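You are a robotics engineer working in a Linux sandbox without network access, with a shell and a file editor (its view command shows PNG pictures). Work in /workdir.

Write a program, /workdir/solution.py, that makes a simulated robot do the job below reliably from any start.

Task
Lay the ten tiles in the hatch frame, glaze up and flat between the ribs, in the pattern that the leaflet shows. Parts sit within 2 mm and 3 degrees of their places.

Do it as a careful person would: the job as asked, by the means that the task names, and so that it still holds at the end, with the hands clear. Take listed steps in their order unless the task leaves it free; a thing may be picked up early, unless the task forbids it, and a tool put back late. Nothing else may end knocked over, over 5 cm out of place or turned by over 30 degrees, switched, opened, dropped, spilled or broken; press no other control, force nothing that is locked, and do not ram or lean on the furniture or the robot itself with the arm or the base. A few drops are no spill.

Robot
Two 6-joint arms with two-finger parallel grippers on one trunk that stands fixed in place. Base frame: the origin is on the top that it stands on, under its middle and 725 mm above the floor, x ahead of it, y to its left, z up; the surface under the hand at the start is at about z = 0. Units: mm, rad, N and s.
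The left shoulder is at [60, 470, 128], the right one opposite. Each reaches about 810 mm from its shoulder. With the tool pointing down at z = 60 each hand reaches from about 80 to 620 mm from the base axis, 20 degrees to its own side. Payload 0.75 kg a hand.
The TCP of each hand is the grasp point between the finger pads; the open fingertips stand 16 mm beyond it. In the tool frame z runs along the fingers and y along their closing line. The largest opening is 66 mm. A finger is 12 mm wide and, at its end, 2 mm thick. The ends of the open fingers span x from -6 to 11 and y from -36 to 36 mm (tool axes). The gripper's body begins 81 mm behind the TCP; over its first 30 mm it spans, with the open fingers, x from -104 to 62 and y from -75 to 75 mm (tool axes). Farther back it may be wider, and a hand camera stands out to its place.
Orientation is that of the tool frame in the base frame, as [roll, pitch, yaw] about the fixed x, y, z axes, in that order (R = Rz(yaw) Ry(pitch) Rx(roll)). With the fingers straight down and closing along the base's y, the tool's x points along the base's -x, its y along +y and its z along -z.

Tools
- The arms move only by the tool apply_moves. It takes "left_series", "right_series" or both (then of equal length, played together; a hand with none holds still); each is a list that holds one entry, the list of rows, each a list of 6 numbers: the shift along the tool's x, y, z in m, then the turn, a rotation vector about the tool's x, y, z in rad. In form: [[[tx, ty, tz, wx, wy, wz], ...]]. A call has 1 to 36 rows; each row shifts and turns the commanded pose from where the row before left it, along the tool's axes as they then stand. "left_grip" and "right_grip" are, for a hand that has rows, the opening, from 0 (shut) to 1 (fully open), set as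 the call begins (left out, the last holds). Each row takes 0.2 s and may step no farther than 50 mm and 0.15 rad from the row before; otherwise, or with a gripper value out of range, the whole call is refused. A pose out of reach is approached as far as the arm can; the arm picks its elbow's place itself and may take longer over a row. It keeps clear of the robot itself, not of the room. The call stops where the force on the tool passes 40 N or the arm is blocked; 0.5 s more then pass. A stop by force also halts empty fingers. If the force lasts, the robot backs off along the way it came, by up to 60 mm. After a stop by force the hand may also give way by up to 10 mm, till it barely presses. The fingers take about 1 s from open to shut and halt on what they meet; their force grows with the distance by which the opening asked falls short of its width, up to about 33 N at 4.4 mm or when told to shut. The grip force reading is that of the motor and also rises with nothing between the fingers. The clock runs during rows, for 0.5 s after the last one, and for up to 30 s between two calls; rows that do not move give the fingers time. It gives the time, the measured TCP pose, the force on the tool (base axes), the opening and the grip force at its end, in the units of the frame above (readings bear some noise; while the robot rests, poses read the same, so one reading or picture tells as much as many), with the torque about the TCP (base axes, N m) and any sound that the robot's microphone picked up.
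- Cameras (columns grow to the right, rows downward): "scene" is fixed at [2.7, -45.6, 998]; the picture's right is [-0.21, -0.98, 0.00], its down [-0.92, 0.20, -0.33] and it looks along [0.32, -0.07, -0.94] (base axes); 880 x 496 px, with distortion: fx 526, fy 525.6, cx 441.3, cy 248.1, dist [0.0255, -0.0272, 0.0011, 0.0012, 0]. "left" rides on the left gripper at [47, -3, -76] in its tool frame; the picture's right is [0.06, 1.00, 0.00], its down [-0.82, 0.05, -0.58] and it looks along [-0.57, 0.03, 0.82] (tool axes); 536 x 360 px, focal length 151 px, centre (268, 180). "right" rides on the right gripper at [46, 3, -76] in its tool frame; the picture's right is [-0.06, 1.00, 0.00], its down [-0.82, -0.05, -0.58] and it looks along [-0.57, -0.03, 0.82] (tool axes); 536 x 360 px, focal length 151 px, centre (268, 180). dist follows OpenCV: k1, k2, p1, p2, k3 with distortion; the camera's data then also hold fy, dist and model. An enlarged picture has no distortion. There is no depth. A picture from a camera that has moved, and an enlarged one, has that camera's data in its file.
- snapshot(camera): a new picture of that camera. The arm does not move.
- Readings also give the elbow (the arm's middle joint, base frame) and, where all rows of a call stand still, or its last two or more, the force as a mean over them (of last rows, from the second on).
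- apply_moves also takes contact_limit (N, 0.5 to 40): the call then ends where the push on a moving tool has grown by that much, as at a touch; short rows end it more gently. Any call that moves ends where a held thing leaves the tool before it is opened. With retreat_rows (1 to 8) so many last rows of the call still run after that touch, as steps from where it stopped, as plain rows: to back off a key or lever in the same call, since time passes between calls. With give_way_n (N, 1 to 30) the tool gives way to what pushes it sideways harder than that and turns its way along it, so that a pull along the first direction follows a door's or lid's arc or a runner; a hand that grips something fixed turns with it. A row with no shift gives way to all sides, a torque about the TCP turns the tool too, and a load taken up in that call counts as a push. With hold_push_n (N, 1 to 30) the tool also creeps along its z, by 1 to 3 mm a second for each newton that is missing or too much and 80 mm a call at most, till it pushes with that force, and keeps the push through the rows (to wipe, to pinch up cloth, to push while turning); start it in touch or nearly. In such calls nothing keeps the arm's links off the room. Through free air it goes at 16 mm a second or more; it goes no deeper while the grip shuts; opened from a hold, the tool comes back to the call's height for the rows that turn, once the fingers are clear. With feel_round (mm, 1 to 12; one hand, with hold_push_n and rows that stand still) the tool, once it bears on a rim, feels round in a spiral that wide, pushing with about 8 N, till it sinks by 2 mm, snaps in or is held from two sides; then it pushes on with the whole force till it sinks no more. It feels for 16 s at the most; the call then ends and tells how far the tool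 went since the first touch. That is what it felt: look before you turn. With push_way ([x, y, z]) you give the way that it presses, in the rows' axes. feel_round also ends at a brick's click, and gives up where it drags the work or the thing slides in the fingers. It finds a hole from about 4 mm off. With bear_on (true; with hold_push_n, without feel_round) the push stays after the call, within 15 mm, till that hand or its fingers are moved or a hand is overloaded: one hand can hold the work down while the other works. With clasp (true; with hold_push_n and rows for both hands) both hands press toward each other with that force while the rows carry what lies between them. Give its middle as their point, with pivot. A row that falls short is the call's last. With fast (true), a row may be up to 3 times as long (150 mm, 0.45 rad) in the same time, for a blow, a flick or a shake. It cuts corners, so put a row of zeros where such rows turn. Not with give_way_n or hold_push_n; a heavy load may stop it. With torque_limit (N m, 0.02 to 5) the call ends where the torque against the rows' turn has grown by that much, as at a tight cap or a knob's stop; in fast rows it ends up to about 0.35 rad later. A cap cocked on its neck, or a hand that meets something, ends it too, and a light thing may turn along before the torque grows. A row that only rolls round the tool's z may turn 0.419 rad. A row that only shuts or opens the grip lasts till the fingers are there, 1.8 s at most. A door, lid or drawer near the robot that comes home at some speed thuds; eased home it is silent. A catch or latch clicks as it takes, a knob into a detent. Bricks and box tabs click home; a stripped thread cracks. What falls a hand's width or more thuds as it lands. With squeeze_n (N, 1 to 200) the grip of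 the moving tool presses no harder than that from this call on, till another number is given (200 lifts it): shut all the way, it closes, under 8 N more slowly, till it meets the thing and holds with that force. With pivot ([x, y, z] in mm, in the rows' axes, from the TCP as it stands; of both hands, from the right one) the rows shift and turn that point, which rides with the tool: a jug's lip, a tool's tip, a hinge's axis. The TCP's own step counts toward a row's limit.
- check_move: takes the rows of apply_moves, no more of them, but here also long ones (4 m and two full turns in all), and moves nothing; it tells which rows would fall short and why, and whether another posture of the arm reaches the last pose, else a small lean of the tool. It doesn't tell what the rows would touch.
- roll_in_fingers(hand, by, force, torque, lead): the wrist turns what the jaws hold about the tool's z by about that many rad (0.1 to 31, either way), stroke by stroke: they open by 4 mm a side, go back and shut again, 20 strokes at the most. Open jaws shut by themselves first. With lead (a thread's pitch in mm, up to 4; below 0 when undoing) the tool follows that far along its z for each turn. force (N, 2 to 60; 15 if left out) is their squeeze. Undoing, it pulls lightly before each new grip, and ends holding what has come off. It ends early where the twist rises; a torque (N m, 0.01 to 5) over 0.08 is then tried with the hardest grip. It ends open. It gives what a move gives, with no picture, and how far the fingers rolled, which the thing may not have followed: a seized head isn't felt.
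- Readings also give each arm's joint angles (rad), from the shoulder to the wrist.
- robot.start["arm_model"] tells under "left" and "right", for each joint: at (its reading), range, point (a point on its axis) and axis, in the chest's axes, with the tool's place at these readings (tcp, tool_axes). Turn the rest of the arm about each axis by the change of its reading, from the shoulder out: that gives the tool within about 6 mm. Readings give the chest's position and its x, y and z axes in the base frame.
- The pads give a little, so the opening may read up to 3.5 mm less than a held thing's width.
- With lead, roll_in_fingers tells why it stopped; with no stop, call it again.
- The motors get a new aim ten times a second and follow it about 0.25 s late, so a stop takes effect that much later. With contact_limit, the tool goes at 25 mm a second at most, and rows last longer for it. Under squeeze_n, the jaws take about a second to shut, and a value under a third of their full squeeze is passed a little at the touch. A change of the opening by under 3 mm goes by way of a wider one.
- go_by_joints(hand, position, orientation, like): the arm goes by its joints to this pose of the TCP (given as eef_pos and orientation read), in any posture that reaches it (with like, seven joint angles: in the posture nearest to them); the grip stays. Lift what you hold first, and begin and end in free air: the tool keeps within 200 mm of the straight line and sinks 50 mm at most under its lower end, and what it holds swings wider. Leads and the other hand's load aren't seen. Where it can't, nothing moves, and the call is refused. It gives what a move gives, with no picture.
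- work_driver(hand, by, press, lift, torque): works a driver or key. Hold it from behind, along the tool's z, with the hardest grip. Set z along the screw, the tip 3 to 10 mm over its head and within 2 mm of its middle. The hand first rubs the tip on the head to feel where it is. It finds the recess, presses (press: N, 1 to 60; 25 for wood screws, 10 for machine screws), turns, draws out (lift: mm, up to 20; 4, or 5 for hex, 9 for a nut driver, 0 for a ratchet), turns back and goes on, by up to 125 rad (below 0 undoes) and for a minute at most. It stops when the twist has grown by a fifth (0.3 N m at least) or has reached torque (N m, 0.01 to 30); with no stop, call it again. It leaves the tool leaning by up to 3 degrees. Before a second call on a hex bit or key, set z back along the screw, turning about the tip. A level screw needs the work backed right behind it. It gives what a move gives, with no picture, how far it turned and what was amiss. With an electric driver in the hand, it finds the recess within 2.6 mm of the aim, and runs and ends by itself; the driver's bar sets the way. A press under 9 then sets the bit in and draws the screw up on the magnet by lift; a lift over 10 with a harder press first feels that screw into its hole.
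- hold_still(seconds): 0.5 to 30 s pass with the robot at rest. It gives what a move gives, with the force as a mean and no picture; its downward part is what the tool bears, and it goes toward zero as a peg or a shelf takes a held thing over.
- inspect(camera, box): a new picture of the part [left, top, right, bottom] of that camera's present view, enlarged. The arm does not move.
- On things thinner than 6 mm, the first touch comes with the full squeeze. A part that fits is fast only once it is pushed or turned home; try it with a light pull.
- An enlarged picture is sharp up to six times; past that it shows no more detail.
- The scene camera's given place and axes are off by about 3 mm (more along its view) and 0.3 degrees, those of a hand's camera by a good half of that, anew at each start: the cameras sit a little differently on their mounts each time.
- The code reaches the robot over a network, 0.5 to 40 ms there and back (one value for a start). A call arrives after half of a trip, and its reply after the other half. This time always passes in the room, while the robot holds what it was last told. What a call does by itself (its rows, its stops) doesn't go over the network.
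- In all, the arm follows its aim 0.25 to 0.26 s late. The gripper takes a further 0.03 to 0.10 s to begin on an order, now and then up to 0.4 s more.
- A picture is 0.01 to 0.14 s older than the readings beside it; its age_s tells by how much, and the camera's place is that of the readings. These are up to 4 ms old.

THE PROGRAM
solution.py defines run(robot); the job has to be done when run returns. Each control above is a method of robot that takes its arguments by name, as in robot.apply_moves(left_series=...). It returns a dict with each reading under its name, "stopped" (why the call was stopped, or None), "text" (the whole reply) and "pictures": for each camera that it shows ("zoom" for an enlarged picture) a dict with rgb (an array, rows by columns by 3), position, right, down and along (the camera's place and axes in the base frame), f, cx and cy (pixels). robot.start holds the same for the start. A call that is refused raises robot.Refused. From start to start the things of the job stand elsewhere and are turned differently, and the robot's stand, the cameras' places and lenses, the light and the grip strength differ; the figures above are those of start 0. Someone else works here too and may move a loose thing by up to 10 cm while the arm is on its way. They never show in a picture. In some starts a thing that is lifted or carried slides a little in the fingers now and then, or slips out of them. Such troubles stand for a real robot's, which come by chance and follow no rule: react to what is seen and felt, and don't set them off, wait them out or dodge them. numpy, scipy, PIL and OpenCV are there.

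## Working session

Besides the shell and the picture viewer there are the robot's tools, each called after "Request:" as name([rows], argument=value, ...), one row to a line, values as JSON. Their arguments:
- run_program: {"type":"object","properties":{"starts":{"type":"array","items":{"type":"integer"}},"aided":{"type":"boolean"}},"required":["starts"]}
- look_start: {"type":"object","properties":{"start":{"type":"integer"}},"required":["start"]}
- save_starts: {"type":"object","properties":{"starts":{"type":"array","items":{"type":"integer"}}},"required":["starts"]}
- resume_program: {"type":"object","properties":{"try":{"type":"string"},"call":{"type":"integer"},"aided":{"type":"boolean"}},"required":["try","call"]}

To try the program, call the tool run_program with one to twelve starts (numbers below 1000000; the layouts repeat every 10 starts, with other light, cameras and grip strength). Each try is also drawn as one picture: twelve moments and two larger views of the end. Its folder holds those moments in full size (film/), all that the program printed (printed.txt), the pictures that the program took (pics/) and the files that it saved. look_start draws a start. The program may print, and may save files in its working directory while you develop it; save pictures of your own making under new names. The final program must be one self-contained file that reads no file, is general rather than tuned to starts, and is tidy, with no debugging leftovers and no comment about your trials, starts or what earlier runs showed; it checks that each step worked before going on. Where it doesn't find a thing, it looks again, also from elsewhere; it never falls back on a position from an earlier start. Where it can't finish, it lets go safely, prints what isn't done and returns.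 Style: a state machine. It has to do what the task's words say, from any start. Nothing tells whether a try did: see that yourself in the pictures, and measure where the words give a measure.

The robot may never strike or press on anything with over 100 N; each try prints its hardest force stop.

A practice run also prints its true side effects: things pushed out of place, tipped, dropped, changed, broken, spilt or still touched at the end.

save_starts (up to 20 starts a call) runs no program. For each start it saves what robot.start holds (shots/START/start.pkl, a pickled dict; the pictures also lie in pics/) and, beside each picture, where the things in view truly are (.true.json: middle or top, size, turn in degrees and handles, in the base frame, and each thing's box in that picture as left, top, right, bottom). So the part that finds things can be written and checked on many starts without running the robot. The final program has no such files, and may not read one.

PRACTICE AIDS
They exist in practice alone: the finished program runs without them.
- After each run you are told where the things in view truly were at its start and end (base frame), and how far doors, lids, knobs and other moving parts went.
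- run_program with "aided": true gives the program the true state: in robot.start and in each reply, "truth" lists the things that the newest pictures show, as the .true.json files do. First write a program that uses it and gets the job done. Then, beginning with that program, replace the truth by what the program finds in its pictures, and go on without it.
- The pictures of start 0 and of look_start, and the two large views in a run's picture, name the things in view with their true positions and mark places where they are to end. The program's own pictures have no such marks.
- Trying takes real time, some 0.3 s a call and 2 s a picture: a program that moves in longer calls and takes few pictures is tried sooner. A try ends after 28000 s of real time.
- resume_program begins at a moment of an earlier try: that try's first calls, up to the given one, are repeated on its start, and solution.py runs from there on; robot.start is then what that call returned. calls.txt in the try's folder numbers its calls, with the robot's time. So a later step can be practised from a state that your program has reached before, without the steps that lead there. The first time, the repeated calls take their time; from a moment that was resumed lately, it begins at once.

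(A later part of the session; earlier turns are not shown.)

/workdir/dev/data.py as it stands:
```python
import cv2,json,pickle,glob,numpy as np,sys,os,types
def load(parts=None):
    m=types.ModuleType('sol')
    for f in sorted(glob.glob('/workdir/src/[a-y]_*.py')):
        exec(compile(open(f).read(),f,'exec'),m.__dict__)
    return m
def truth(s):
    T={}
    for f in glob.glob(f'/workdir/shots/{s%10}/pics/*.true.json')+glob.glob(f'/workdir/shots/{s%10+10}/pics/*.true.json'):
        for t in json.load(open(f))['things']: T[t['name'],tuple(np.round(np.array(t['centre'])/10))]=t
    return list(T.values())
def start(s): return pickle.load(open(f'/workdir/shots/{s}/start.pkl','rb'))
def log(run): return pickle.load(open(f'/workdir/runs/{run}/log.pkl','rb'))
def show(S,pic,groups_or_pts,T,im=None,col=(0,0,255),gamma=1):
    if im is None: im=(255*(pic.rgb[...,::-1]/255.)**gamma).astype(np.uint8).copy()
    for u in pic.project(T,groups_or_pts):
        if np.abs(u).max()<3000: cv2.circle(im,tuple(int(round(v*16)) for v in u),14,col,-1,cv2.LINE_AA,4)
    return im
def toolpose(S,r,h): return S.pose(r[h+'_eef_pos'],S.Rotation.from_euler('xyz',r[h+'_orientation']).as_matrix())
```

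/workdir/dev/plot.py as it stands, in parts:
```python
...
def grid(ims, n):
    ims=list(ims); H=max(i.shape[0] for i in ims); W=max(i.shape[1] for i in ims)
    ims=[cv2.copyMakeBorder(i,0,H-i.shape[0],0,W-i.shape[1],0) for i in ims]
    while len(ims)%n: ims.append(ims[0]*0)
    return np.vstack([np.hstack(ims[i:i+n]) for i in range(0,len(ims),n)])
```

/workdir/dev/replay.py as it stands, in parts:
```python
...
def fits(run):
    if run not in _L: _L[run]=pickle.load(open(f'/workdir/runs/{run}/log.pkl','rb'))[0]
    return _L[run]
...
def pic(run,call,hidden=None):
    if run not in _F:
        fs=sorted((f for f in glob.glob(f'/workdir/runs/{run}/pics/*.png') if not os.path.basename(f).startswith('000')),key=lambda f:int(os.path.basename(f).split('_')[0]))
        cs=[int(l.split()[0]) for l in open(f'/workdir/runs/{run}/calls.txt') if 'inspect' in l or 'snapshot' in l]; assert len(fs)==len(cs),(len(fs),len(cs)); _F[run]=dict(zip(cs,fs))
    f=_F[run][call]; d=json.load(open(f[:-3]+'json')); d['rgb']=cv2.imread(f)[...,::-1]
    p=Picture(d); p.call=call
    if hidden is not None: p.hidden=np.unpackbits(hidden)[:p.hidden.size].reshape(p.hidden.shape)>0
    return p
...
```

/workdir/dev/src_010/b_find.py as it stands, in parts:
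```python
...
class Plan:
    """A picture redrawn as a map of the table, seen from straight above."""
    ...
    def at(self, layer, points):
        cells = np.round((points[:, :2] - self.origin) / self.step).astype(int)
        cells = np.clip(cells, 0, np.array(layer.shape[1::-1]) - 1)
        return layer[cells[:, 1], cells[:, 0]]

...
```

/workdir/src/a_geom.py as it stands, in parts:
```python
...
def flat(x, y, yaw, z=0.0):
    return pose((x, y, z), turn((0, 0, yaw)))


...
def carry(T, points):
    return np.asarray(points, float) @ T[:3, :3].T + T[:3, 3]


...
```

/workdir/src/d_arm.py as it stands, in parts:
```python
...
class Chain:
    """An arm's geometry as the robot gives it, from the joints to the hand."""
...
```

View /workdir/runs/014_start53/film.png

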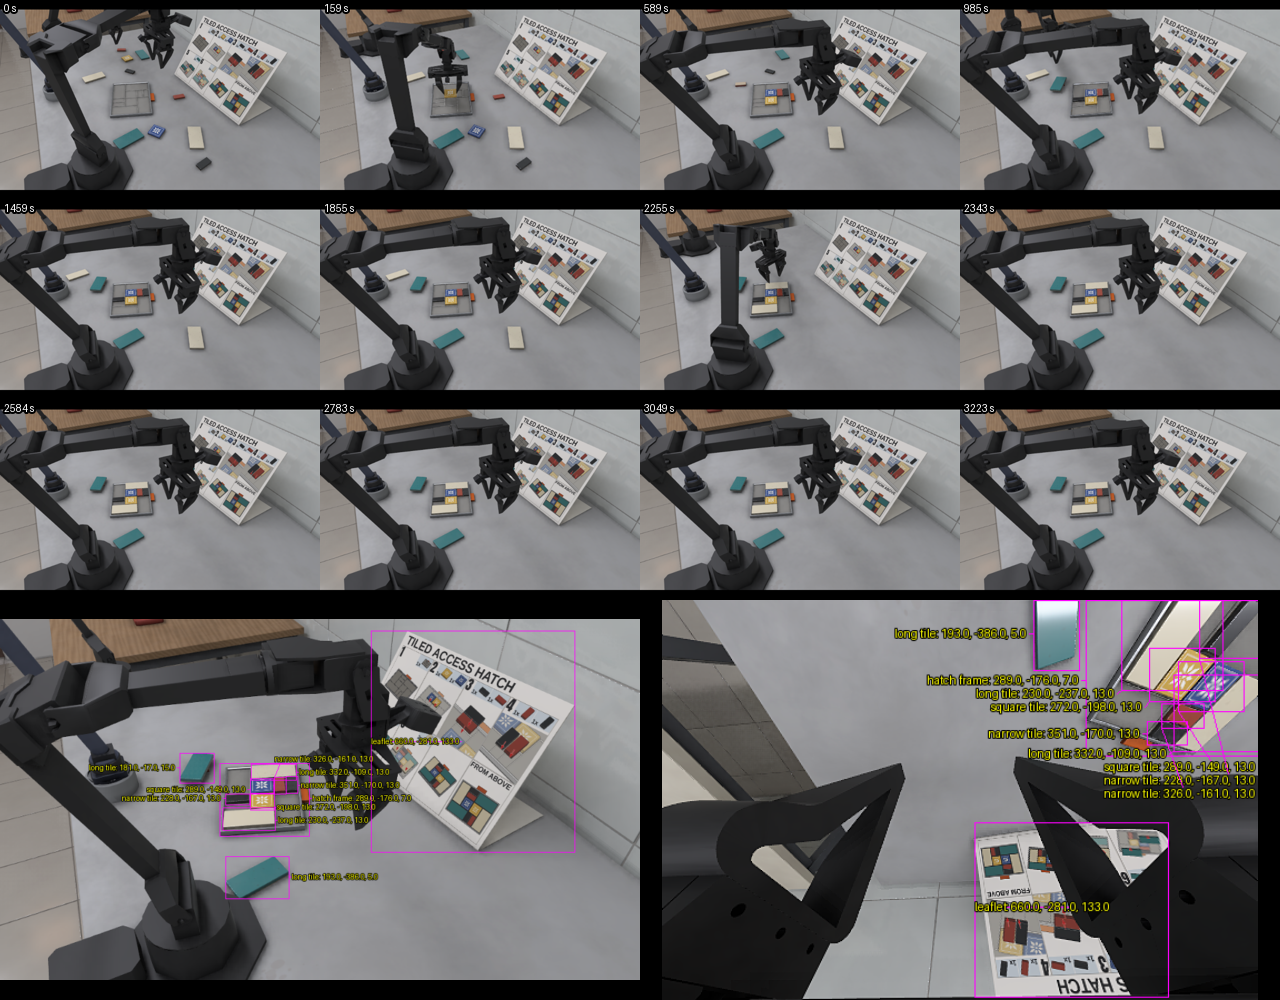

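```bash
cd /workdir/runs/014_start53; ls pics | sed -n 1,400p | awk -F_ '$1>=60 && $1<=110' | tr '\n' ' '; echo; sed -n 130,170p calls.txt | cut -c1-150; cat /workdir/dev/replay.py; awk '$1>=134 && $1<=145' log.txt | cut -c1-200
```

```text
062_zoom.json 062_zoom.png 072_zoom.json 072_zoom.png 074_zoom.json 074_zoom.png 077_zoom.json 077_zoom.png 079_zoom.json 079_zoom.png 081_zoom.json 081_zoom.png 086_zoom.json 086_zoom.png 088_zoom.json 088_zoom.png 090_zoom.json 090_zoom.png 096_zoom.json 096_zoom.png 100_zoom.json 100_zoom.png 102_zoom.json 102_zoom.png 103_scene.json 103_scene.png 105_zoom.json 105_zoom.png 107_zoom.json 107_zoom.png 109_zoom.json 109_zoom.png 
130 248.7 s inspect
131 250.6 s apply_moves
132 250.6 s inspect
133 252.4 s apply_moves
134 252.5 s inspect
135 254.8 s apply_moves
136 256.4 s apply_moves
137 260.3 s apply_moves
138 262.1 s apply_moves
139 264.8 s apply_moves
140 270.9 s apply_moves
141 271.0 s snapshot
142 276.0 s apply_moves
143 280.8 s apply_moves
144 280.8 s snapshot
145 282.1 s apply_moves
146 286.8 s apply_moves
147 286.9 s snapshot
148 293.1 s apply_moves
149 293.1 s snapshot
150 296.1 s apply_moves
151 296.2 s snapshot
152 298.6 s apply_moves
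153 298.6 s snapshot
154 306.5 s apply_moves
155 314.3 s apply_moves
156 314.3 s snapshot
157 316.7 s apply_moves
158 316.7 s snapshot
159 319.8 s apply_moves
160 319.8 s snapshot
161 328.0 s apply_moves
162 328.0 s inspect
163 334.3 s apply_moves
164 334.4 s snapshot
165 339.2 s apply_moves
166 339.3 s snapshot
167 344.2 s apply_moves
168 344.2 s snapshot
169 350.4 s apply_moves
170 350.4 s snapshot
from data import *; from plot import *
S=load(); globals().update({k:v for k,v in S.__dict__.items() if not k.startswith('__')})
np.set_printoptions(precision=1, suppress=True, linewidth=200); DEG=np.r_[1,1,1,57.3,57.3,57.3]
_L={}
def fits(run):
    if run not in _L: _L[run]=pickle.load(open(f'/workdir/runs/{run}/log.pkl','rb'))[0]
    return _L[run]
_F={}
def pic(run,call,hidden=None):
    if run not in _F:
        fs=sorted((f for f in glob.glob(f'/workdir/runs/{run}/pics/*.png') if not os.path.basename(f).startswith('000')),key=lambda f:int(os.path.basename(f).split('_')[0]))
        cs=[int(l.split()[0]) for l in open(f'/workdir/runs/{run}/calls.txt') if 'inspect' in l or 'snapshot' in l]; assert len(fs)==len(cs),(len(fs),len(cs)); _F[run]=dict(zip(cs,fs))
    f=_F[run][call]; d=json.load(open(f[:-3]+'json')); d['rgb']=cv2.imread(f)[...,::-1]
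    p=Picture(d); p.call=call
    if hidden is not None: p.hidden=np.unpackbits(hidden)[:p.hidden.size].reshape(p.hidden.shape)>0
    return p
def groups_of(p,e,T):
    if e['name']=='fit_tile':
        return tile_edges(p,T,e['args'][0])
    return frame_edges(p,T,e['args'][2] if len(e['args'])>2 else [])
def draw(p,groups,T,scale=2,crop=None,marks=True,text=''):
    im=cv2.resize(p.rgb[...,::-1].astype(np.uint8),None,fx=scale,fy=scale,interpolation=cv2.INTER_CUBIC); U=[]
    for c in cv2.findContours(cv2.resize(p.hidden.astype(np.uint8),None,fx=scale,fy=scale,interpolation=0),cv2.RETR_LIST,cv2.CHAIN_APPROX_SIMPLE)[0]: cv2.polylines(im,[c],True,(200,200,0))
    for g in groups:
        g=thinned(p,T,g)
        if not len(g.points): continue
        J,i,off,st,seen=cross_edges(p,T,g,3); u=(p.project(T,g.points)+.5)*scale-.5; U.append(u[seen])
        for k in np.nonzero(seen)[0] if marks else ():
            ok=(np.abs(off[i==k])<1.2).any(); cv2.circle(im,tuple(int(round(v*16)) for v in u[k]),18,(0,255,0) if ok else (0,0,255),-1,cv2.LINE_AA,4)
    if crop and U and len(np.vstack(U)):
        U=np.vstack(U); c=(U.min(0)+U.max(0))/2; w,h=crop; x=int(np.clip(c[0]-w/2,0,im.shape[1]-w)); y=int(np.clip(c[1]-h/2,0,im.shape[0]-h)); im=im[y:y+h,x:x+w].copy()
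    cv2.putText(im,text,(3,13),0,.45,(255,0,255)); return im
def view(cases,name='fit_tile',scale=2,crop=(380,330),n=4,which=0,marks=True):
    ims=[]
    for run,call in cases:
        e=[e for e in fits(run) if e['call']==call and e['name']==name][which]; p=pic(run,call,e['hidden']); T=e['fit'][0]
        ims.append(draw(p,groups_of(p,e,T),T,scale,crop,marks,f"{run[-7:]} {call} {e['state']} {e['fit'][3]}/{e['fit'][2]}"))
    cv2.imwrite('/workdir/v/a.png',grid(ims,n))
 134   252     tile 34/35 moved [ 0.3  0.3 -0.5  0.1  0.1 -0.4]
 136   256       drive l [-0.4 -0.7 40.6] miss [-0.9  1.2 -1.8] at [385.  273.1  42.8] gap 47.9
 136   256 SET_DOWN hand in tile [  0.   -1.    4.8   0.    0.  -90. ] gap 47.9
 137   260   STOPPED stopped in row 13 (left hand): the held thing left the tool; the commanded pose is now the measured one
 137   260 RECOVER 
 139   265 SEEK_TILE 
 140   271       drive l [-26.3  23.8 107.2] miss [ 0.9  1.2 20.4] at [170.6  42.3 170.5] gap 65.6
 143   281       drive l [ 59.  -34.1 -20.1] miss [0.1 0.7 3.8] at [228.7   8.8 153.8] gap 65.6
 144   281 SURVEY 
 145   282       drive r [ 0.5  1.2 -2. ] miss [ 0.  -1.2 -1.8] at [ 300.  -518.2  218.2] gap 65.6
```

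```bash
cd /workdir/dev; cat > t.py <<'E'
from replay import *
r='014_start53'
ims=[]
for c in (141,144,162,183):
    p=pic(r,c); im=p.rgb[...,::-1].astype(np.uint8); ims.append(cv2.resize(im,(700,470)))
cv2.imwrite('/workdir/v/a.png',grid(ims,2))
for e in fits(r):
    if e['call'] in (162,):
        T=e['truth']; T=T['things'] if isinstance(T,dict) else T
        for t in T: print({k:t[k] for k in t if k not in('box',)})
E
python3 t.py
```

```text
{'name': 'hatch frame', 'centre': [289.0, -176.0, 7.0], 'size': [218.0, 183.0, 13.0], 'yaw': -110.0, 'tilt': 0, 'foot_top_z': [0.0, 13.0]}
{'name': 'long tile', 'centre': [193.0, -386.0, 5.0], 'size': [101.0, 49.0, 10.0], 'yaw': 12.0, 'tilt': 0, 'foot_top_z': [0.0, 10.0]}
{'name': 'long tile', 'centre': [473.0, 170.0, 5.0], 'size': [101.0, 49.0, 10.0], 'yaw': -91.0, 'tilt': 0, 'foot_top_z': [0.0, 10.0]}
{'name': 'long tile', 'centre': [409.0, -482.0, 5.0], 'size': [101.0, 49.0, 10.0], 'yaw': -116.0, 'tilt': 0, 'foot_top_z': [0.0, 10.0]}
{'name': 'long tile', 'centre': [108.0, 115.0, 5.0], 'size': [101.0, 49.0, 10.0], 'yaw': 11.0, 'tilt': 0, 'foot_top_z': [0.0, 10.0]}
{'name': 'square tile', 'centre': [289.0, -149.0, 13.0], 'size': [49.0, 49.0, 10.0], 'yaw': -20.0, 'tilt': 0, 'foot_top_z': [8.0, 18.0]}
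{'name': 'square tile', 'centre': [272.0, -198.0, 13.0], 'size': [49.0, 49.0, 10.0], 'yaw': -20.0, 'tilt': 0, 'foot_top_z': [8.0, 18.0]}
{'name': 'narrow tile', 'centre': [351.0, 34.0, 5.0], 'size': [49.0, 23.0, 10.0], 'yaw': -53.0, 'tilt': 0, 'foot_top_z': [0.0, 10.0]}
{'name': 'narrow tile', 'centre': [472.0, -252.0, 5.0], 'size': [49.0, 23.0, 10.0], 'yaw': -10.0, 'tilt': 0, 'foot_top_z': [0.0, 10.0]}
{'name': 'narrow tile', 'centre': [190.0, -12.0, 5.0], 'size': [49.0, 23.0, 10.0], 'yaw': -18.0, 'tilt': 180, 'foot_top_z': [0.0, 10.0]}
{'name': 'narrow tile', 'centre': [351.0, -171.0, 13.0], 'size': [49.0, 23.0, 10.0], 'yaw': 70.0, 'tilt': 0, 'foot_top_z': [8.0, 18.0]}
```

View /workdir/v/a.png

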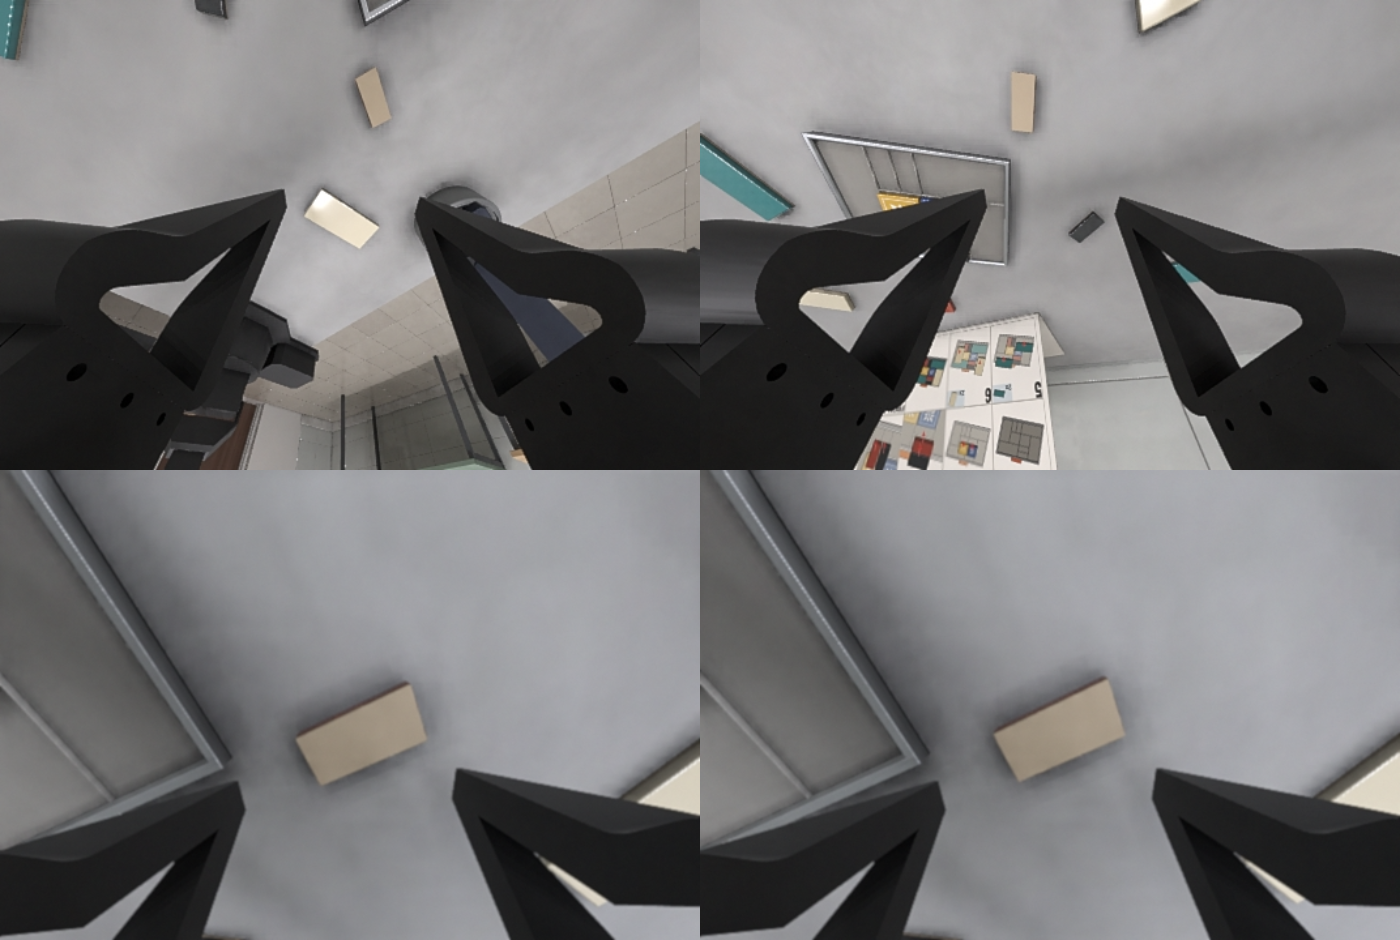

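```bash
cd /workdir/dev; python3 story.py 014_start25 014_start38 014_start40 014_start42 014_start44 014_start47 014_start55
```

```text
== 014_start25 survey@0
11 34s yellow(26,0): Al g down Ar g c lay(2) [0.3/-0.2]
49 90s blue(-26,0): Ar g down Ar g c lay(3) [0.3/-0.1]
96 152s black(-26,65): Ar49 g c lay(3) [1.4/1.6?] rub [1.2/0.3]
133 213s red(-26,39): Al23 g down Ar49 g c lay(3) [0.7/0.5]
174 272s red(39,-52): Ar49 g c lay(4) [0.5/0.3]
205 314s black(13,-52): Al23 g down Ar49 g c lay(3) [0.8/1.4]
249 380s teal(52,52): Ar g c lay(4) [0.6/0.8]
276 417s teal(-52,-52): Al g down Ar g c lay(3) [0.4/-0.0]
322 480s cream(-78,26): Ar g c lay(3) [0.6/-0.1]
348 511s cream(78,-26): Ar g c lay(4) [0.3/0.2]
374 554s review@374 yelr [0.2/0.2] blur [0.3/0.0] blar [2.4/1.9?] rub [1.8/2.0] redr [1.1/0.4] redr [0.4/0.3] blar [2.6/4.6?] rub [0.9/0.8] tear [0.8/0.2] tear [0.3/0.1] crer [0.4/0.3] crer [0.4/0.2]
452 666s review@452
 453 672 real 1027 cpu 77
== 014_start38 survey@0
23 82s yellow(26,0): Al g down Ar g c lay(3) [0.3/-0.1]
74 153s blue(-26,0): Ar g c lay(3) [0.5/0.0]
102 191s black(-26,65): Ar23 g c lay(3) [0.5/0.1]
128 224s red(-26,39): Ar49 g c lay(4) [0.7/0.2]
160 271s red(39,-52): Al49 g down Ar23 g c lay(3) [0.8/-0.0]
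211 352s black(13,-52): Al23 g down Ar49 g c lay(3) [0.6/1.7?] rub [1.8/3.7?] rub [1.7/4.6?] rub [0.9/1.4]
289 467s teal(52,52): Ar g down Ar g c lay(5) [0.3/0.4]
350 552s teal(-52,-52): Al g down Ar g c lay(5) [0.5/0.6]
405 627s cream(-78,26): Ar g STOP@420:slip recover@420 seek_tile@422 Ar g c STOP@440:slip recover@440 seek_tile@442 Ar Ar(6) g c lay(5) [0.7/-0.7]
487 753s cream(78,-26): Ar g c lay(3) [0.7/-0.1]
510 786s review@510 yelr [0.3/0.1] blur [0.4/-0.1] blar [0.9/1.4] redr [1.0/0.5] redr [0.8/0.4] blar [1.8/2.7] tear [0.4/0.6] tear [0.9/0.2] crer [0.2/0.1] crer [0.7/0.1]
570 871s review@570
 571 877 real 1315 cpu 91
== 014_start40 survey@0
23 83s yellow(26,0): Al g STOP@33:slip recover@33 seek_tile@35 Al g STOP@46:slip recover@46 seek_tile@48 Al g down Ar g STOP@80:slip recover@80 seek_tile@82 Ar g c lay(4) [0.4/-0.1]
120 241s blue(-26,0): Ar g recover@125 survey@128 Ar g c lay(2) [0.6/-0.2]
167 328s black(-26,65): Ar49 g c lay(3) [1.2/1.8?] rub [1.0/1.2]
203 379s red(-26,39): Ar49 g c lay(4) [0.5/0.6]
232 421s red(39,-52): Al49 g blocked@240 down Ar23 g c lay(2) [0.4/0.1]
277 496s black(13,-52): Al23 g down Ar49 g c recover@309 down Ar49 g c lay(3) [0.4/2.6?] rub [1.4/3.9?] rub [1.0/2.4]
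364 622s teal(52,52): Ar g c lay(3) [0.5/0.1]
390 660s teal(-52,-52): Al g down Ar g blocked@428 c lay(4) [0.4/0.4]
450 743s cream(-78,26): Ar g c lay(3) [0.7/0.0]
476 774s cream(78,-26): Ar g c lay(3) [0.6/0.1]
503 818s review@503 yelr [0.2/0.0] blur [0.5/-0.0] blar [1.4/0.6] redr [1.0/0.5] redr [0.4/0.5] blar [n1 1.6/-0.9] tear [0.3/0.0] tear [0.8/0.7] crer [0.6/0.3] crer [0.9/0.5]
563 893s review@563
 564 899 real 1324 cpu 78
== 014_start42 survey@0
23 83s yellow(26,0): Al g down Ar g c STOP@50:slip recover@50 seek_tile@52 Ar(5) rub [5.8/3.4 RIDE0/22?] Ar(5) g c lay(3) [0.7/-0.2]
92 193s blue(-26,0): Ar g c lay(3) [0.5/-0.1]
120 226s black(-26,65): Ar23 g c lay(3) [0.2/-0.0]
146 260s red(-26,39): Ar49 g c lay(3) [0.4/0.4]
174 305s red(39,-52): Al49 g down Ar23 g c lay(4) [0.6/0.1]
218 371s black(13,-52): Ar49 g c recover@238 down Ar49 g c lay(3) [n1 1.9/4.6?] Ar23(3) rub [0.9/1.6]
289 464s teal(52,52): Ar g c lay(2) [0.5/2.1?] rub [0.3/1.4]
320 514s teal(-52,-52): Al g c lay(4) [0.5/0.4]
350 562s cream(-78,26): Ar g c lay(4) [0.4/-0.0]
382 601s cream(78,-26): Ar g c lay(3) [0.3/0.1]
410 640s review@410 yelr [0.5/0.1] blur [0.4/-0.1] blar [0.2/0.9] redr [0.4/0.1] redr [0.7/0.7] blar [n1 1.4/5.9?] tear [0.3/-0.4] tear [0.5/-0.3] crer [0.3/0.1] crer [0.5/0.2]
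474 720s black(13,-52): Ar49 Ar49(6) rub [0.7/1.0]
487 744s review@487
 488 748 real 1161 cpu 80
== 014_start44 survey@0
10 27s yellow(26,0): Al g c lay(3) [0.4/-0.2]
41 72s blue(-26,0): Ar g down Al g c lay(2) [0.4/-0.1]
79 139s black(-26,65): Ar49 g down Al23 g c lay(2) recover@118 set_back@121 c lay(1) recover@127 set_back@130 c lay(2) recover@141 set_back@144 down yell [0.5/-0.2] blul [0.3/0.0] Al23 g c lay(3) recover@193 set_back@196 c recover@198 set_back@200 c lay(4) [n1 1.0/5.2?] Al23(3) rub blocked@224 [0.2/0.1]
232 341s red(-26,39): Al23 g c lay(2) [0.7/0.6]
257 386s red(39,-52): Ar23 g down Al23 g c lay(3) [0.3/0.4]
299 462s black(13,-52): Al23 g c lay recover@313 set_back@316 c lay recover@320 set_back@323 c lay(1) recover@330 set_back@333 down yell [0.4/-0.2] blul [0.2/-0.0] blal [0.4/1.1] redl [0.7/0.5] redl [0.2/0.3] Al49 g c lay(6) [0.8/1.2]
412 618s teal(52,52): Al g c lay(3) [0.6/-0.2]
438 661s teal(-52,-52): Al g c lay(3) [0.5/0.3]
463 695s cream(-78,26): Al g c lay(2) [0.4/-0.0]
487 737s cream(78,-26): Ar g c lay(5) [n1 0.4/0.5?] Al(3) rub [0.6/0.6]
538 823s review@538 yell [0.5/-0.1] blul [0.4/-0.4] blal [0.3/1.2] redl [0.7/0.4] redl [0.8/1.0] blal [0.5/3.1?] rub [0.5/3.0?] rub [0.5/3.0?] rub [0.4/2.9] teal [0.6/-0.5] teal [0.6/3.9?] rub [0.6/1.1] crel [0.7/0.3] crel [0.5/0.3]
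636 987s review@636
 637 994 real 1525 cpu 104
== 014_start47 survey@0
11 35s yellow(26,0): Al g down Ar g c lay(3) [0.1/-0.1]
57 100s blue(-26,0): Ar g c lay(3) [0.5/-0.1]
80 130s black(-26,65): Ar49 g c lay(3) [0.1/0.7]
109 166s red(-26,39): Ar49 g c recover@121 down Ar49 g c lay(3) [0.6/0.8]
158 230s red(39,-52): Al23 Al23 g down Ar23 g c lay(3) [0.7/0.4]
215 312s black(13,-52): Al23 g down Ar49 g c lay(3) [1.0/1.5]
260 376s teal(52,52): Ar g STOP@270:slip recover@270 seek_tile@272 Ar g c lay(3) [0.6/-0.3]
310 458s teal(-52,-52): Al g c lay(4) [0.3/0.5]
342 516s cream(-78,26): Al g c lay(4) [0.6/-0.1]
372 564s cream(78,-26): Ar g c lay(5) [0.2/-0.0]
407 607s review@407 yelr [0.4/0.2] blur [0.5/-0.1] blar [0.1/1.7] redr [0.6/0.3] redr [0.3/0.5] blar [0.7/1.7] tear [0.8/-0.5] tear [0.4/0.2] crel [0.6/0.2] crer [0.5/-0.0]
469 710s review@469
 470 714 real 1080 cpu 77
== 014_start55 survey@0
11 35s yellow(26,0): Al g down Ar g c lay(3) [0.3/-0.1]
53 97s blue(-26,0): Ar g recover@56 survey@59 Ar g down Ar g c lay(3) [0.6/-0.0]
110 178s black(-26,65): Ar49 g c lay(3) [0.9/1.7?] rub [n1 1.1/2.2?] Ar49(3) rub [0.9/1.6]
154 263s red(-26,39): Al23 g down Ar49 g c lay(3) [0.5/0.3]
197 323s red(39,-52): Ar49 g c lay(2) [0.8/0.1]
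221 361s black(13,-52): Al23 g down Ar49 g c lay(3) [0.5/1.9?] rub [1.2/3.1?] rub [1.2/2.2]
291 467s teal(52,52): Ar g c lay(3) [0.3/0.8]
319 506s teal(-52,-52): Al g down Ar g c lay(3) [0.9/0.8]
360 567s cream(-78,26): Ar g blocked@381 c lay(3) [0.7/0.0]
399 611s cream(78,-26): Ar Ar g c lay(3) [0.6/-0.2]
428 658s review@428 yelr [0.5/0.0] blur [0.8/0.0] blar [n1 0.7/0.4] redr [0.6/0.3] redr [0.7/0.3] blar [1.7/2.4] tear [0.7/0.1] tear [0.6/0.3] crer [0.7/0.3] crer [0.6/0.0]
488 748s review@488
 489 754 real 1144 cpu 95
```

```bash
cd /workdir/runs; for r in 009* 010* 011* 012* 013* 014*; do grep -n -B4 -A14 "left the tool" $r/log.txt | grep -E "STOPPED|APPROACH|CARRY_OVER|SET_DOWN|drive|RECOVER" | cut -c1-190 | sed "s/^/$r /" | head -9; done
```

```text
009_start7 26-  19    48       drive l [ 0.6  0.3 17.4] miss [ 1.8 -1.5  1.9] at [283.9 213.7  24.8] gap 47.9
009_start7 28-  20    48 SET_DOWN hand in tile [-0.1 -0.5  4.8 -1.2  0.1 89.6] gap 47.9
009_start7 29-  21    50       drive l [ 0.7  0.3 24.8] miss [-0.2 -1.3  0.6] at [283.8 212.4  50.2] gap 47.9
009_start7 30:  22    53   STOPPED stopped in row 13 (left hand): the held thing left the tool; the commanded pose is now the measured one
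009_start7 31-  22    53 RECOVER 
009_start7 33-  25    59       drive r [ 3.7 -1.5  2.5] miss [ 0.7  1.  -3.5] at [ 300.7 -516.2  216.6] gap 66.0
009_start7 34-  26    60       drive l [ 0.2  0.  10.1] miss [ 1.4  1.7 11.1] at [199.   66.4  64. ] gap 66.0
009_start7 35-  27    65       drive l [ 95.2 461.8 156.1] miss [-4.4  3.2 -5.1] at [296.4 520.  215.6] gap 66.0
009_start7 36-  29    71       drive l [  60.7 -312.4  -45.5] miss [ 0.6 -0.1  3.9] at [350.7 214.3 174.2] gap 66.0
010_start10 228: 161   272   STOPPED stopped in row 4 (right hand): the held thing left the tool; the commanded pose is now the measured one
010_start10 229- 161   272 RECOVER 
010_start10 230- 163   275       drive r [ 0.4 -0.1 23.7] miss [0.9 3.8 4.6] at [ 284.  -156.7   49.7] gap 0.0
010_start10 232- 166   287       drive r [ -4.  -38.9 100.6] miss [-0.7  3.2  3.7] at [ 277.9 -191.4  153.7] gap 66.2
010_start10 234- 168   288       drive l [ 1.2 -0.2  0.3] miss [ 0.8 -0.   0.2] at [300.8 516.9 220.1] gap 63.0
010_start10 235- 168   288 APPROACH Slot(colour='blue', x=-26, y=0, yaw=0) right [ 281.  -160.2    4. ] r=381 direct=True width 49 grip [  0.   0.   5.   0.   0. 180.]
010_start10 236- 169   294       drive r [  23.8   34.1 -105.3] miss [-0.1 -1.3  1. ] at [ 302.8 -158.6   49.9] gap 66.2
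010_start10 269- 194   317       drive r [-0.1 -2.2 -4. ] miss [0.4 2.1 3.9] at [ 285.2 -157.5   18.1] gap 53.7
010_start10 270- 195   318       drive r [-0.3 -2.  -3.8] miss [0.4 1.1 0.2] at [ 285.2 -158.4   14.4] gap 53.1
014_start38 649- 416   639       drive r [ 0.6  0.2 -2.2] miss [-1.5  1.2 -0.1] at [269.8  36.3   5.3] gap 65.9
014_start38 650- 417   640       drive r [ 1.5 -1.2  0. ] miss [-0.4 -0.1  0.2] at [271.   35.    5.4] gap 65.9
014_start38 653: 420   645   STOPPED stopped in row 5 (right hand): the held thing left the tool; the commanded pose is now the measured one
014_start38 654- 420   645 RECOVER 
014_start38 656- 424   660       drive r [-26.3 -21.8 106.5] miss [ 0.   0.5 12.4] at [244.   13.2 162.7] gap 65.4
014_start38 658- 426   662       drive l [ 1.  -1.2 -0.8] miss [1.3 0.1 2.1] at [301.3 516.9 222.1] gap 63.5
014_start38 659- 426   662 APPROACH Slot(colour='cream', x=-78, y=26, yaw=1.5707963267948966) right [264.8  29.6   4. ] r=540 direct=True width 49 grip [  0.   0.   5.   0.   0. 180.]
014_start38 660- 428   672       drive r [  28.5   15.8 -113.3] miss [-0.7 -0.7 -2.5] at [272.1  28.9  46.4] gap 65.4
014_start38 663- 430   673       drive r [ -1.3   3.4 -27.5] miss [0.4 0.3 1.5] at [270.9  32.7  20.5] gap 65.4
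014_start40 29-  30    92       drive l [  0.5  -0.3 -14.6] miss [0.4 0.8 0.1] at [287.6 185.1   5.2] gap 66.0
014_start40 31:  33    97   STOPPED stopped in row 5 (left hand): the held thing left the tool; the commanded pose is now the measured one
014_start40 32-  33    97 RECOVER 
014_start40 34-  36   108       drive l [-32.1  13.3 107.3] miss [ 1.2 -1.8  4. ] at [256.2 196.3 154. ] gap 66.1
014_start40 36-  38   110       drive r [-0.3  0.7 -3.3] miss [1.2 0.8 0.6] at [ 301.2 -516.   220.6] gap 66.1
014_start40 37-  38   110 APPROACH Slot(colour='yellow', x=26, y=0, yaw=0) left [285.3 187.1   4. ] r=362 direct=False width 49 grip [ 0.  0.  5.  0.  0. 90.]
014_start40 38-  39   116       drive l [  40.3  -28.3 -104.7] miss [0.6 0.2 3.6] at [296.9 168.2  53. ] gap 66.1
014_start40 41-  41   118       drive l [ -9.5  16.5 -34. ] miss [-0.3 -0.2  0.3] at [286.6 184.6  19.3] gap 66.1
014_start40 43-  43   120       drive l [  0.9   0.4 -14.2] miss [-0.2  0.4 -0. ] at [287.3 185.3   5.1] gap 66.1
014_start42 50-  49   126       drive r [-0.2  0.1 39.1] miss [ 0.1 -0.2 -3.3] at [178.5 -13.8  41.9] gap 48.1
014_start42 51-  49   126 CARRY_OVER hand in tile [ -0.    0.3   5.8   0.1   0.1 -90. ] gap 48.1
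014_start42 52:  50   129   STOPPED stopped in row 9 (right hand): the held thing left the tool; the commanded pose is now the measured one
014_start42 53-  50   129 RECOVER 
014_start42 55-  53   139       drive r [-32.2 -14.9  94.9] miss [0.4 1.2 8.3] at [ 273.9 -149.5  158.4] gap 66.1
014_start42 57-  55   141       drive l [ 1.2  0.3 -0.6] miss [0.9 0.6 1.5] at [300.9 517.8 221.5] gap 63.1
014_start42 58-  55   141 APPROACH Slot(colour='yellow', x=26, y=0, yaw=0) right [ 291.2 -127.3    4. ] r=413 direct=True width 49 grip [  0.   0.   5.   0.   0. 180.]
014_start42 59-  56   147       drive r [  23.7   42.7 -109.8] miss [-0.5  1.8  0.9] at [ 296.4 -104.3   49.9] gap 66.1
014_start47 418- 267   384       drive r [ 0.3 -0.2  0.8] miss [-0.3 -0.4  0. ] at [ 301.6 -260.3    6.1] gap 65.9
014_start47 421: 270   389   STOPPED stopped in row 5 (right hand): the held thing left the tool; the commanded pose is now the measured one
014_start47 422- 270   389 RECOVER 
014_start47 424- 273   399       drive r [-11.4 -34.4 104.5] miss [0.9 0.7 5.1] at [ 292.1 -292.3  155.3] gap 66.1
014_start47 426- 275   401       drive l [ 0.6 -0.3  1.7] miss [0.8 0.4 1. ] at [300.9 517.3 221. ] gap 36.7
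014_start47 427- 275   401 APPROACH Slot(colour='teal', x=52, y=52, yaw=0) right [ 300.  -260.7    4. ] r=319 direct=True width 49 grip [  0.   0.   5.   0.   0. 180.]
014_start47 428- 276   407       drive r [  14.7   36.2 -106.7] miss [-1.3  0.9 -1.3] at [ 306.  -256.8   47.6] gap 66.1
014_start47 431- 278   409       drive r [ -5.   -2.2 -28.7] miss [0.5 0.  1.9] at [ 301.9 -259.7   20.8] gap 66.1
014_start47 433- 280   411       drive r [ -0.2   0.4 -15.4] miss [-0.  -0.8 -1.3] at [ 302.2 -260.4    4.3] gap 66.1
014_start53 192- 133   252       drive l [ -0.2   0.9 -14.5] miss [ 0.1  1.  -0.7] at [385.6 272.3   3.9] gap 66.0
014_start53 194- 136   256       drive l [-0.4 -0.7 40.6] miss [-0.9  1.2 -1.8] at [385.  273.1  42.8] gap 47.9
014_start53 195- 136   256 SET_DOWN hand in tile [  0.   -1.    4.8   0.    0.  -90. ] gap 47.9
014_start53 196: 137   260   STOPPED stopped in row 13 (left hand): the held thing left the tool; the commanded pose is now the measured one
014_start53 197- 137   260 RECOVER 
014_start53 199- 140   271       drive l [-26.3  23.8 107.2] miss [ 0.9  1.2 20.4] at [170.6  42.3 170.5] gap 65.6
014_start53 200- 143   281       drive l [ 59.  -34.1 -20.1] miss [0.1 0.7 3.8] at [228.7   8.8 153.8] gap 65.6
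014_start53 202- 145   282       drive r [ 0.5  1.2 -2. ] miss [ 0.  -1.2 -1.8] at [ 300.  -518.2  218.2] gap 65.6
014_start53 203- 146   287       drive l [ 71.4 503.2  65.4] miss [-1.5 -0.9 -1.5] at [298.4 516.2 218.4] gap 65.6grep: 012_start25/log.txt: No such file or directory
grep: 013_start25/log.txt: No such file or directory
```

```bash
cd /workdir/dev; cat data.py t_plan.py | head -70; cat > t.py <<'E'
from replay import *
import pickle
st=pickle.load(open('/workdir/shots/3/start.pkl','rb'))
for n in('left','right'):
    c=Chain(st,n); print(np.degrees(c.limits).T); print(c.points); print(c.axes); print(np.degrees(c.at))
E
python3 t.py; cd ../runs; for r in 014_start40 014_start55; do grep -n -B8 -A3 "RECOVER" $r/log.txt | awk '/out of reach/' ; grep -n -B8 -A1 "out of reach" $r/log.txt | cut -c1-330 | head -14; done
```

```text
import cv2,json,pickle,glob,numpy as np,sys,os,types
def load(parts=None):
    m=types.ModuleType('sol')
    for f in sorted(glob.glob('/workdir/src/[a-y]_*.py')):
        exec(compile(open(f).read(),f,'exec'),m.__dict__)
    return m
def truth(s):
    T={}
    for f in glob.glob(f'/workdir/shots/{s%10}/pics/*.true.json')+glob.glob(f'/workdir/shots/{s%10+10}/pics/*.true.json'):
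        for t in json.load(open(f))['things']: T[t['name'],tuple(np.round(np.array(t['centre'])/10))]=t
    return list(T.values())
def start(s): return pickle.load(open(f'/workdir/shots/{s}/start.pkl','rb'))
def log(run): return pickle.load(open(f'/workdir/runs/{run}/log.pkl','rb'))
def show(S,pic,groups_or_pts,T,im=None,col=(0,0,255),gamma=1):
    if im is None: im=(255*(pic.rgb[...,::-1]/255.)**gamma).astype(np.uint8).copy()
    for u in pic.project(T,groups_or_pts):
        if np.abs(u).max()<3000: cv2.circle(im,tuple(int(round(v*16)) for v in u),14,col,-1,cv2.LINE_AA,4)
    return im
def toolpose(S,r,h): return S.pose(r[h+'_eef_pos'],S.Rotation.from_euler('xyz',r[h+'_orientation']).as_matrix())
from data import *; import time
S=load(); globals().update(S.__dict__)
np.set_printoptions(precision=0, suppress=True, linewidth=200)
class R: pass
for s in range(10):
    r=R(); r.start=start(s); arms=[Arm(r,'left'),Arm(r,'right')]; W=World(); tr=truth(s)
    t=[t for t in tr if 'frame' in t['name']][0]; W.frame=flat(*t['centre'][:2],np.radians(t['yaw']))@pose((0,-8.5,0))
    lf=[t for t in tr if 'leaf' in t['name']][0]; LF=flat(*lf['centre'][:2],np.radians(lf['yaw']))
    cols={'square tile':['yellow','blue'],'narrow tile':['black','red']*2,'long tile':['teal','cream']*2}
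    for t in tr:
        if t['name'] in cols and cols[t['name']]: W.loose.append(Tile(cols[t['name']].pop(),flat(*t['centre'][:2],np.radians(t['yaw']))))
    out=[]; t0=time.time()
    for slot in SLOTS:
        for k in range(3):
            b=W.best_pick(arms,slot)
            if b is None: out.append('NONE'); break
            arm,tile,grip,direct=b; H=tile.place@grip.hand; W.forget(tile)
            B=carry(inverse(LF)@H,BODY); leaf=np.hypot(np.maximum(0,-96+.5*B[:,2]-B[:,1]),np.maximum(0,np.abs(B[:,0])-210)).min()
            out.append('%s%s r%.0f c%.0f%s%s'%(slot.colour[:3],arm.name[0].upper(),apart(tile.place,arm.shoulder),W.pick_cost(arm,tile,grip),' p%.0f'%np.degrees(np.arccos(grip.hand[2,2])) if grip.hand[2,2]<.999 else '',' LEAF%.0f'%leaf if leaf<40 else ''))
            if direct: c,g=W.best_goal(arm,slot,grip); W.laid[slot]=g; out[-1]+=' >r%.0f c%.0f'%(apart(W.frame@g,arm.shoulder),c); break
            p=W.free_place(arm,arms[1-arms.index(arm)],slot.colour,grip); W.loose.append(Tile(slot.colour,p)); out[-1]+=' via%s'%p[:2,3]
    print(s,'%.0fs'%(time.time()-t0),' | '.join(out))
[[-175. -104.    2. -175. -105. -175.]
 [ 175.   70.  178.  175.  126.  175.]]
[[ 60.  470.   80.1]
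 [ 60.  470.  128.1]
 [164.5 257.6 321.8]
 [249.2  85.7 379.2]
 [291.5  -0.2 407.9]
 [290.7   1.1 303.2]]
[[ 0.   0.  -1. ]
 [ 0.9  0.4  0. ]
 [ 0.9  0.4  0. ]
 [-0.4  0.9 -0.3]
 [ 0.9  0.4 -0. ]
 [ 0.  -0.   1. ]]
[ 63.8  39.5  33.8   0.  107.5  63.7]
[[-175. -104.    2. -175. -105. -175.]
 [ 175.   70.  178.  175.  126.  175.]]
[[  60.  -470.    80.1]
 [  60.  -470.   128.1]
 [  99.1 -460.2  431.3]
 [ 292.7 -411.9  445.2]
 [ 389.5 -387.7  452.1]
 [ 388.3 -387.8  347.4]]
[[ 0.   0.   1. ]
 [-0.2  1.   0. ]
 [-0.2  1.   0. ]
 [ 1.   0.2  0.1]
 [-0.2  1.   0. ]
 [-0.  -0.  -1. ]]
[14.  -3.6 89.7  0.1 94.6 13.9]
158- 125   248   TEXT right hand out of reach, approached as far as the arm can: row 1 (row 1: the arm would meet the robot's body; short by 3.0 mm and 0.017 rad)
150- 120   241    TRUE yellow tilt 0 z [8.0, 18.0] at [ 0.7 -0.4] rubs 0 -> choose SEATED
151- 120   241 CHOOSE 
152- 120   241 APPROACH Slot(colour='blue', x=-26, y=0, yaw=0) right [ 217.8 -461.1    0. ] r=158 direct=True width 49 grip [  0.   0.   5.   0.   0. 180.]
153- 121   245       drive r [ -94.6 -222.9    5.7] miss [ 2.5 -0.5 -0.1] at [ 256.6 -452.4   48.1] gap 66.0
154- 122   245     tile 132/132 moved [-0.8  0.  -0.8 -0.   0.2 -1.1]
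155- 122   245 GRASP 
156- 123   247       drive r [-44.9  -3.3 -29.7] miss [ 0.6 -0.6  2.1] at [ 213.9 -456.4   20.9] gap 66.0
157- 124   247     tile 96/96 moved [ 0.7  0.1  0.4  0.1 -0.1 -0.1]
158: 125   248   TEXT right hand out of reach, approached as far as the arm can: row 1 (row 1: the arm would meet the robot's body; short by 3.0 mm and 0.017 rad)
159- 125   248 RECOVER 
84-  56   105   TEXT right hand out of reach, approached as far as the arm can: row 6 (row 6: the arm would meet the robot's body; short by 3.0 mm and 0.017 rad)
76-  52    97     tile 107/112 moved [ 0.1 -0.2 -0.3  0.2  0.1  0.1]
77-  52    97    verdict 2 0.3 -0.3 -0.1
78-  53    97    TRUE yellow tilt 0 z [8.0, 18.0] at [ 0.7 -0.7] rubs 0 -> choose SEATED
79-  53    97 CHOOSE 
80-  53    97 APPROACH Slot(colour='blue', x=-26, y=0, yaw=0) right [ 202.5 -495.1    0. ] r=145 direct=False width 49 grip [  0.    0.    5.    0.  -17.2   0. ]
81-  54   103       drive r [ -94.6 -280.7    4.6] miss [ 2.1 -1.1  0.2] at [ 250.5 -521.3   48.9] gap 65.8
82-  55   103     tile 130/141 moved [ 0.8 -0.  -1.4 -0.2 -0.3  2.4]
83-  55   103 GRASP 
84:  56   105   TEXT right hand out of reach, approached as far as the arm can: row 6 (row 6: the arm would meet the robot's body; short by 3.0 mm and 0.017 rad)
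85-  56   105 RECOVER 
```

```bash
cd /workdir/dev; cp -r ../src src_014
cat exp_off.py; python3 -V; cat > t.py <<'E'
from replay import *
r='014_start53'
F=fits(r)
def stats(pl,name,place,half):
    x,y=np.meshgrid(np.linspace(-half[0],half[0],9),np.linspace(-half[1],half[1],5)); P=carry(place,np.c_[x.ravel(),y.ravel(),0*x.ravel()])
    print(name,'hue %.0f sat %.2f val %.2f'%tuple(np.median(pl.at(l,P)) for l in(pl.hue,pl.saturation,pl.value)))
for c in (144+3,160,162,183,251):
    try: p=pic(r,c)
    except Exception as e: continue
    print(c,p.rgb.shape)
# scene pictures
for c in [int(l.split()[0]) for l in open(f'/workdir/runs/{r}/calls.txt') if 'snapshot' in l][:25]:
    p=pic(r,c)
    if p.dist is None: continue
    pl=Plan(p,p.place)
    print(c); stats(pl,' back',flat(190,-12,np.radians(-18)),(12,3)); stats(pl,' cream',flat(108,115,np.radians(11)),(30,10));stats(pl,' cream2',flat(409,-482,np.radians(-116)),(30,10)); stats(pl,' floor',flat(230,-237,np.radians(-110)),(30,10)); stats(pl,' yellow',flat(272,-198,np.radians(-110)),(20,20))
E
python3 t.py
```

```text
RNG=np.random.default_rng(5)
_lay=Job.lay
def lay(self):
    g=self.goal
    if RNG.random()<.65:
        a=RNG.uniform(0,2*np.pi); d=RNG.uniform(1.3,2.4)*np.array([np.cos(a),np.sin(a)]); self.goal=g@flat(*d,0); say('   BIAS',d)
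    r=_lay(self); self.goal=g
    if self.slot in self.world.laid: self.world.laid[self.slot]=g
    return r
lay.__name__='lay'; Job.lay=lay
Python 3.13.15
147 (496, 880, 3)
160 (360, 536, 3)
162 (360, 536, 3)
183 (360, 536, 3)
251 (496, 880, 3)
5
 back hue 67 sat 0.00 val 0.11
 cream hue 110 sat 0.01 val 0.14
 cream2 hue -72 sat 0.11 val 0.19
 floor hue -69 sat 0.03 val -0.05
 yellow hue -67 sat 0.03 val -0.06
79
 back hue 80 sat 0.00 val 0.09
 cream hue 24 sat 0.02 val -1.28
 cream2 hue -72 sat 0.11 val 0.24
 floor hue -64 sat 0.03 val -0.10
 yellow hue -73 sat 0.50 val -0.04
102
 back hue 68 sat 0.01 val 0.08
 cream hue 49 sat 0.01 val -1.18
 cream2 hue -72 sat 0.11 val 0.24
 floor hue -64 sat 0.03 val -0.11
 yellow hue -73 sat 0.52 val -0.05
127
 back hue 19 sat 0.00 val 0.09
 cream hue 41 sat 0.02 val -1.29
 cream2 hue -72 sat 0.11 val 0.24
 floor hue -66 sat 0.03 val -0.11
 yellow hue -73 sat 0.50 val -0.06
147
 back hue -57 sat 0.15 val 0.15
 cream hue -71 sat 0.11 val 0.31
 cream2 hue -72 sat 0.11 val 0.19
 floor hue -67 sat 0.03 val -0.09
 yellow hue -73 sat 0.50 val -0.04
168
 back hue -58 sat 0.15 val 0.15
 cream hue -71 sat 0.12 val 0.31
 cream2 hue -72 sat 0.11 val 0.19
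 floor hue -69 sat 0.03 val -0.09
 yellow hue -73 sat 0.50 val -0.04
```

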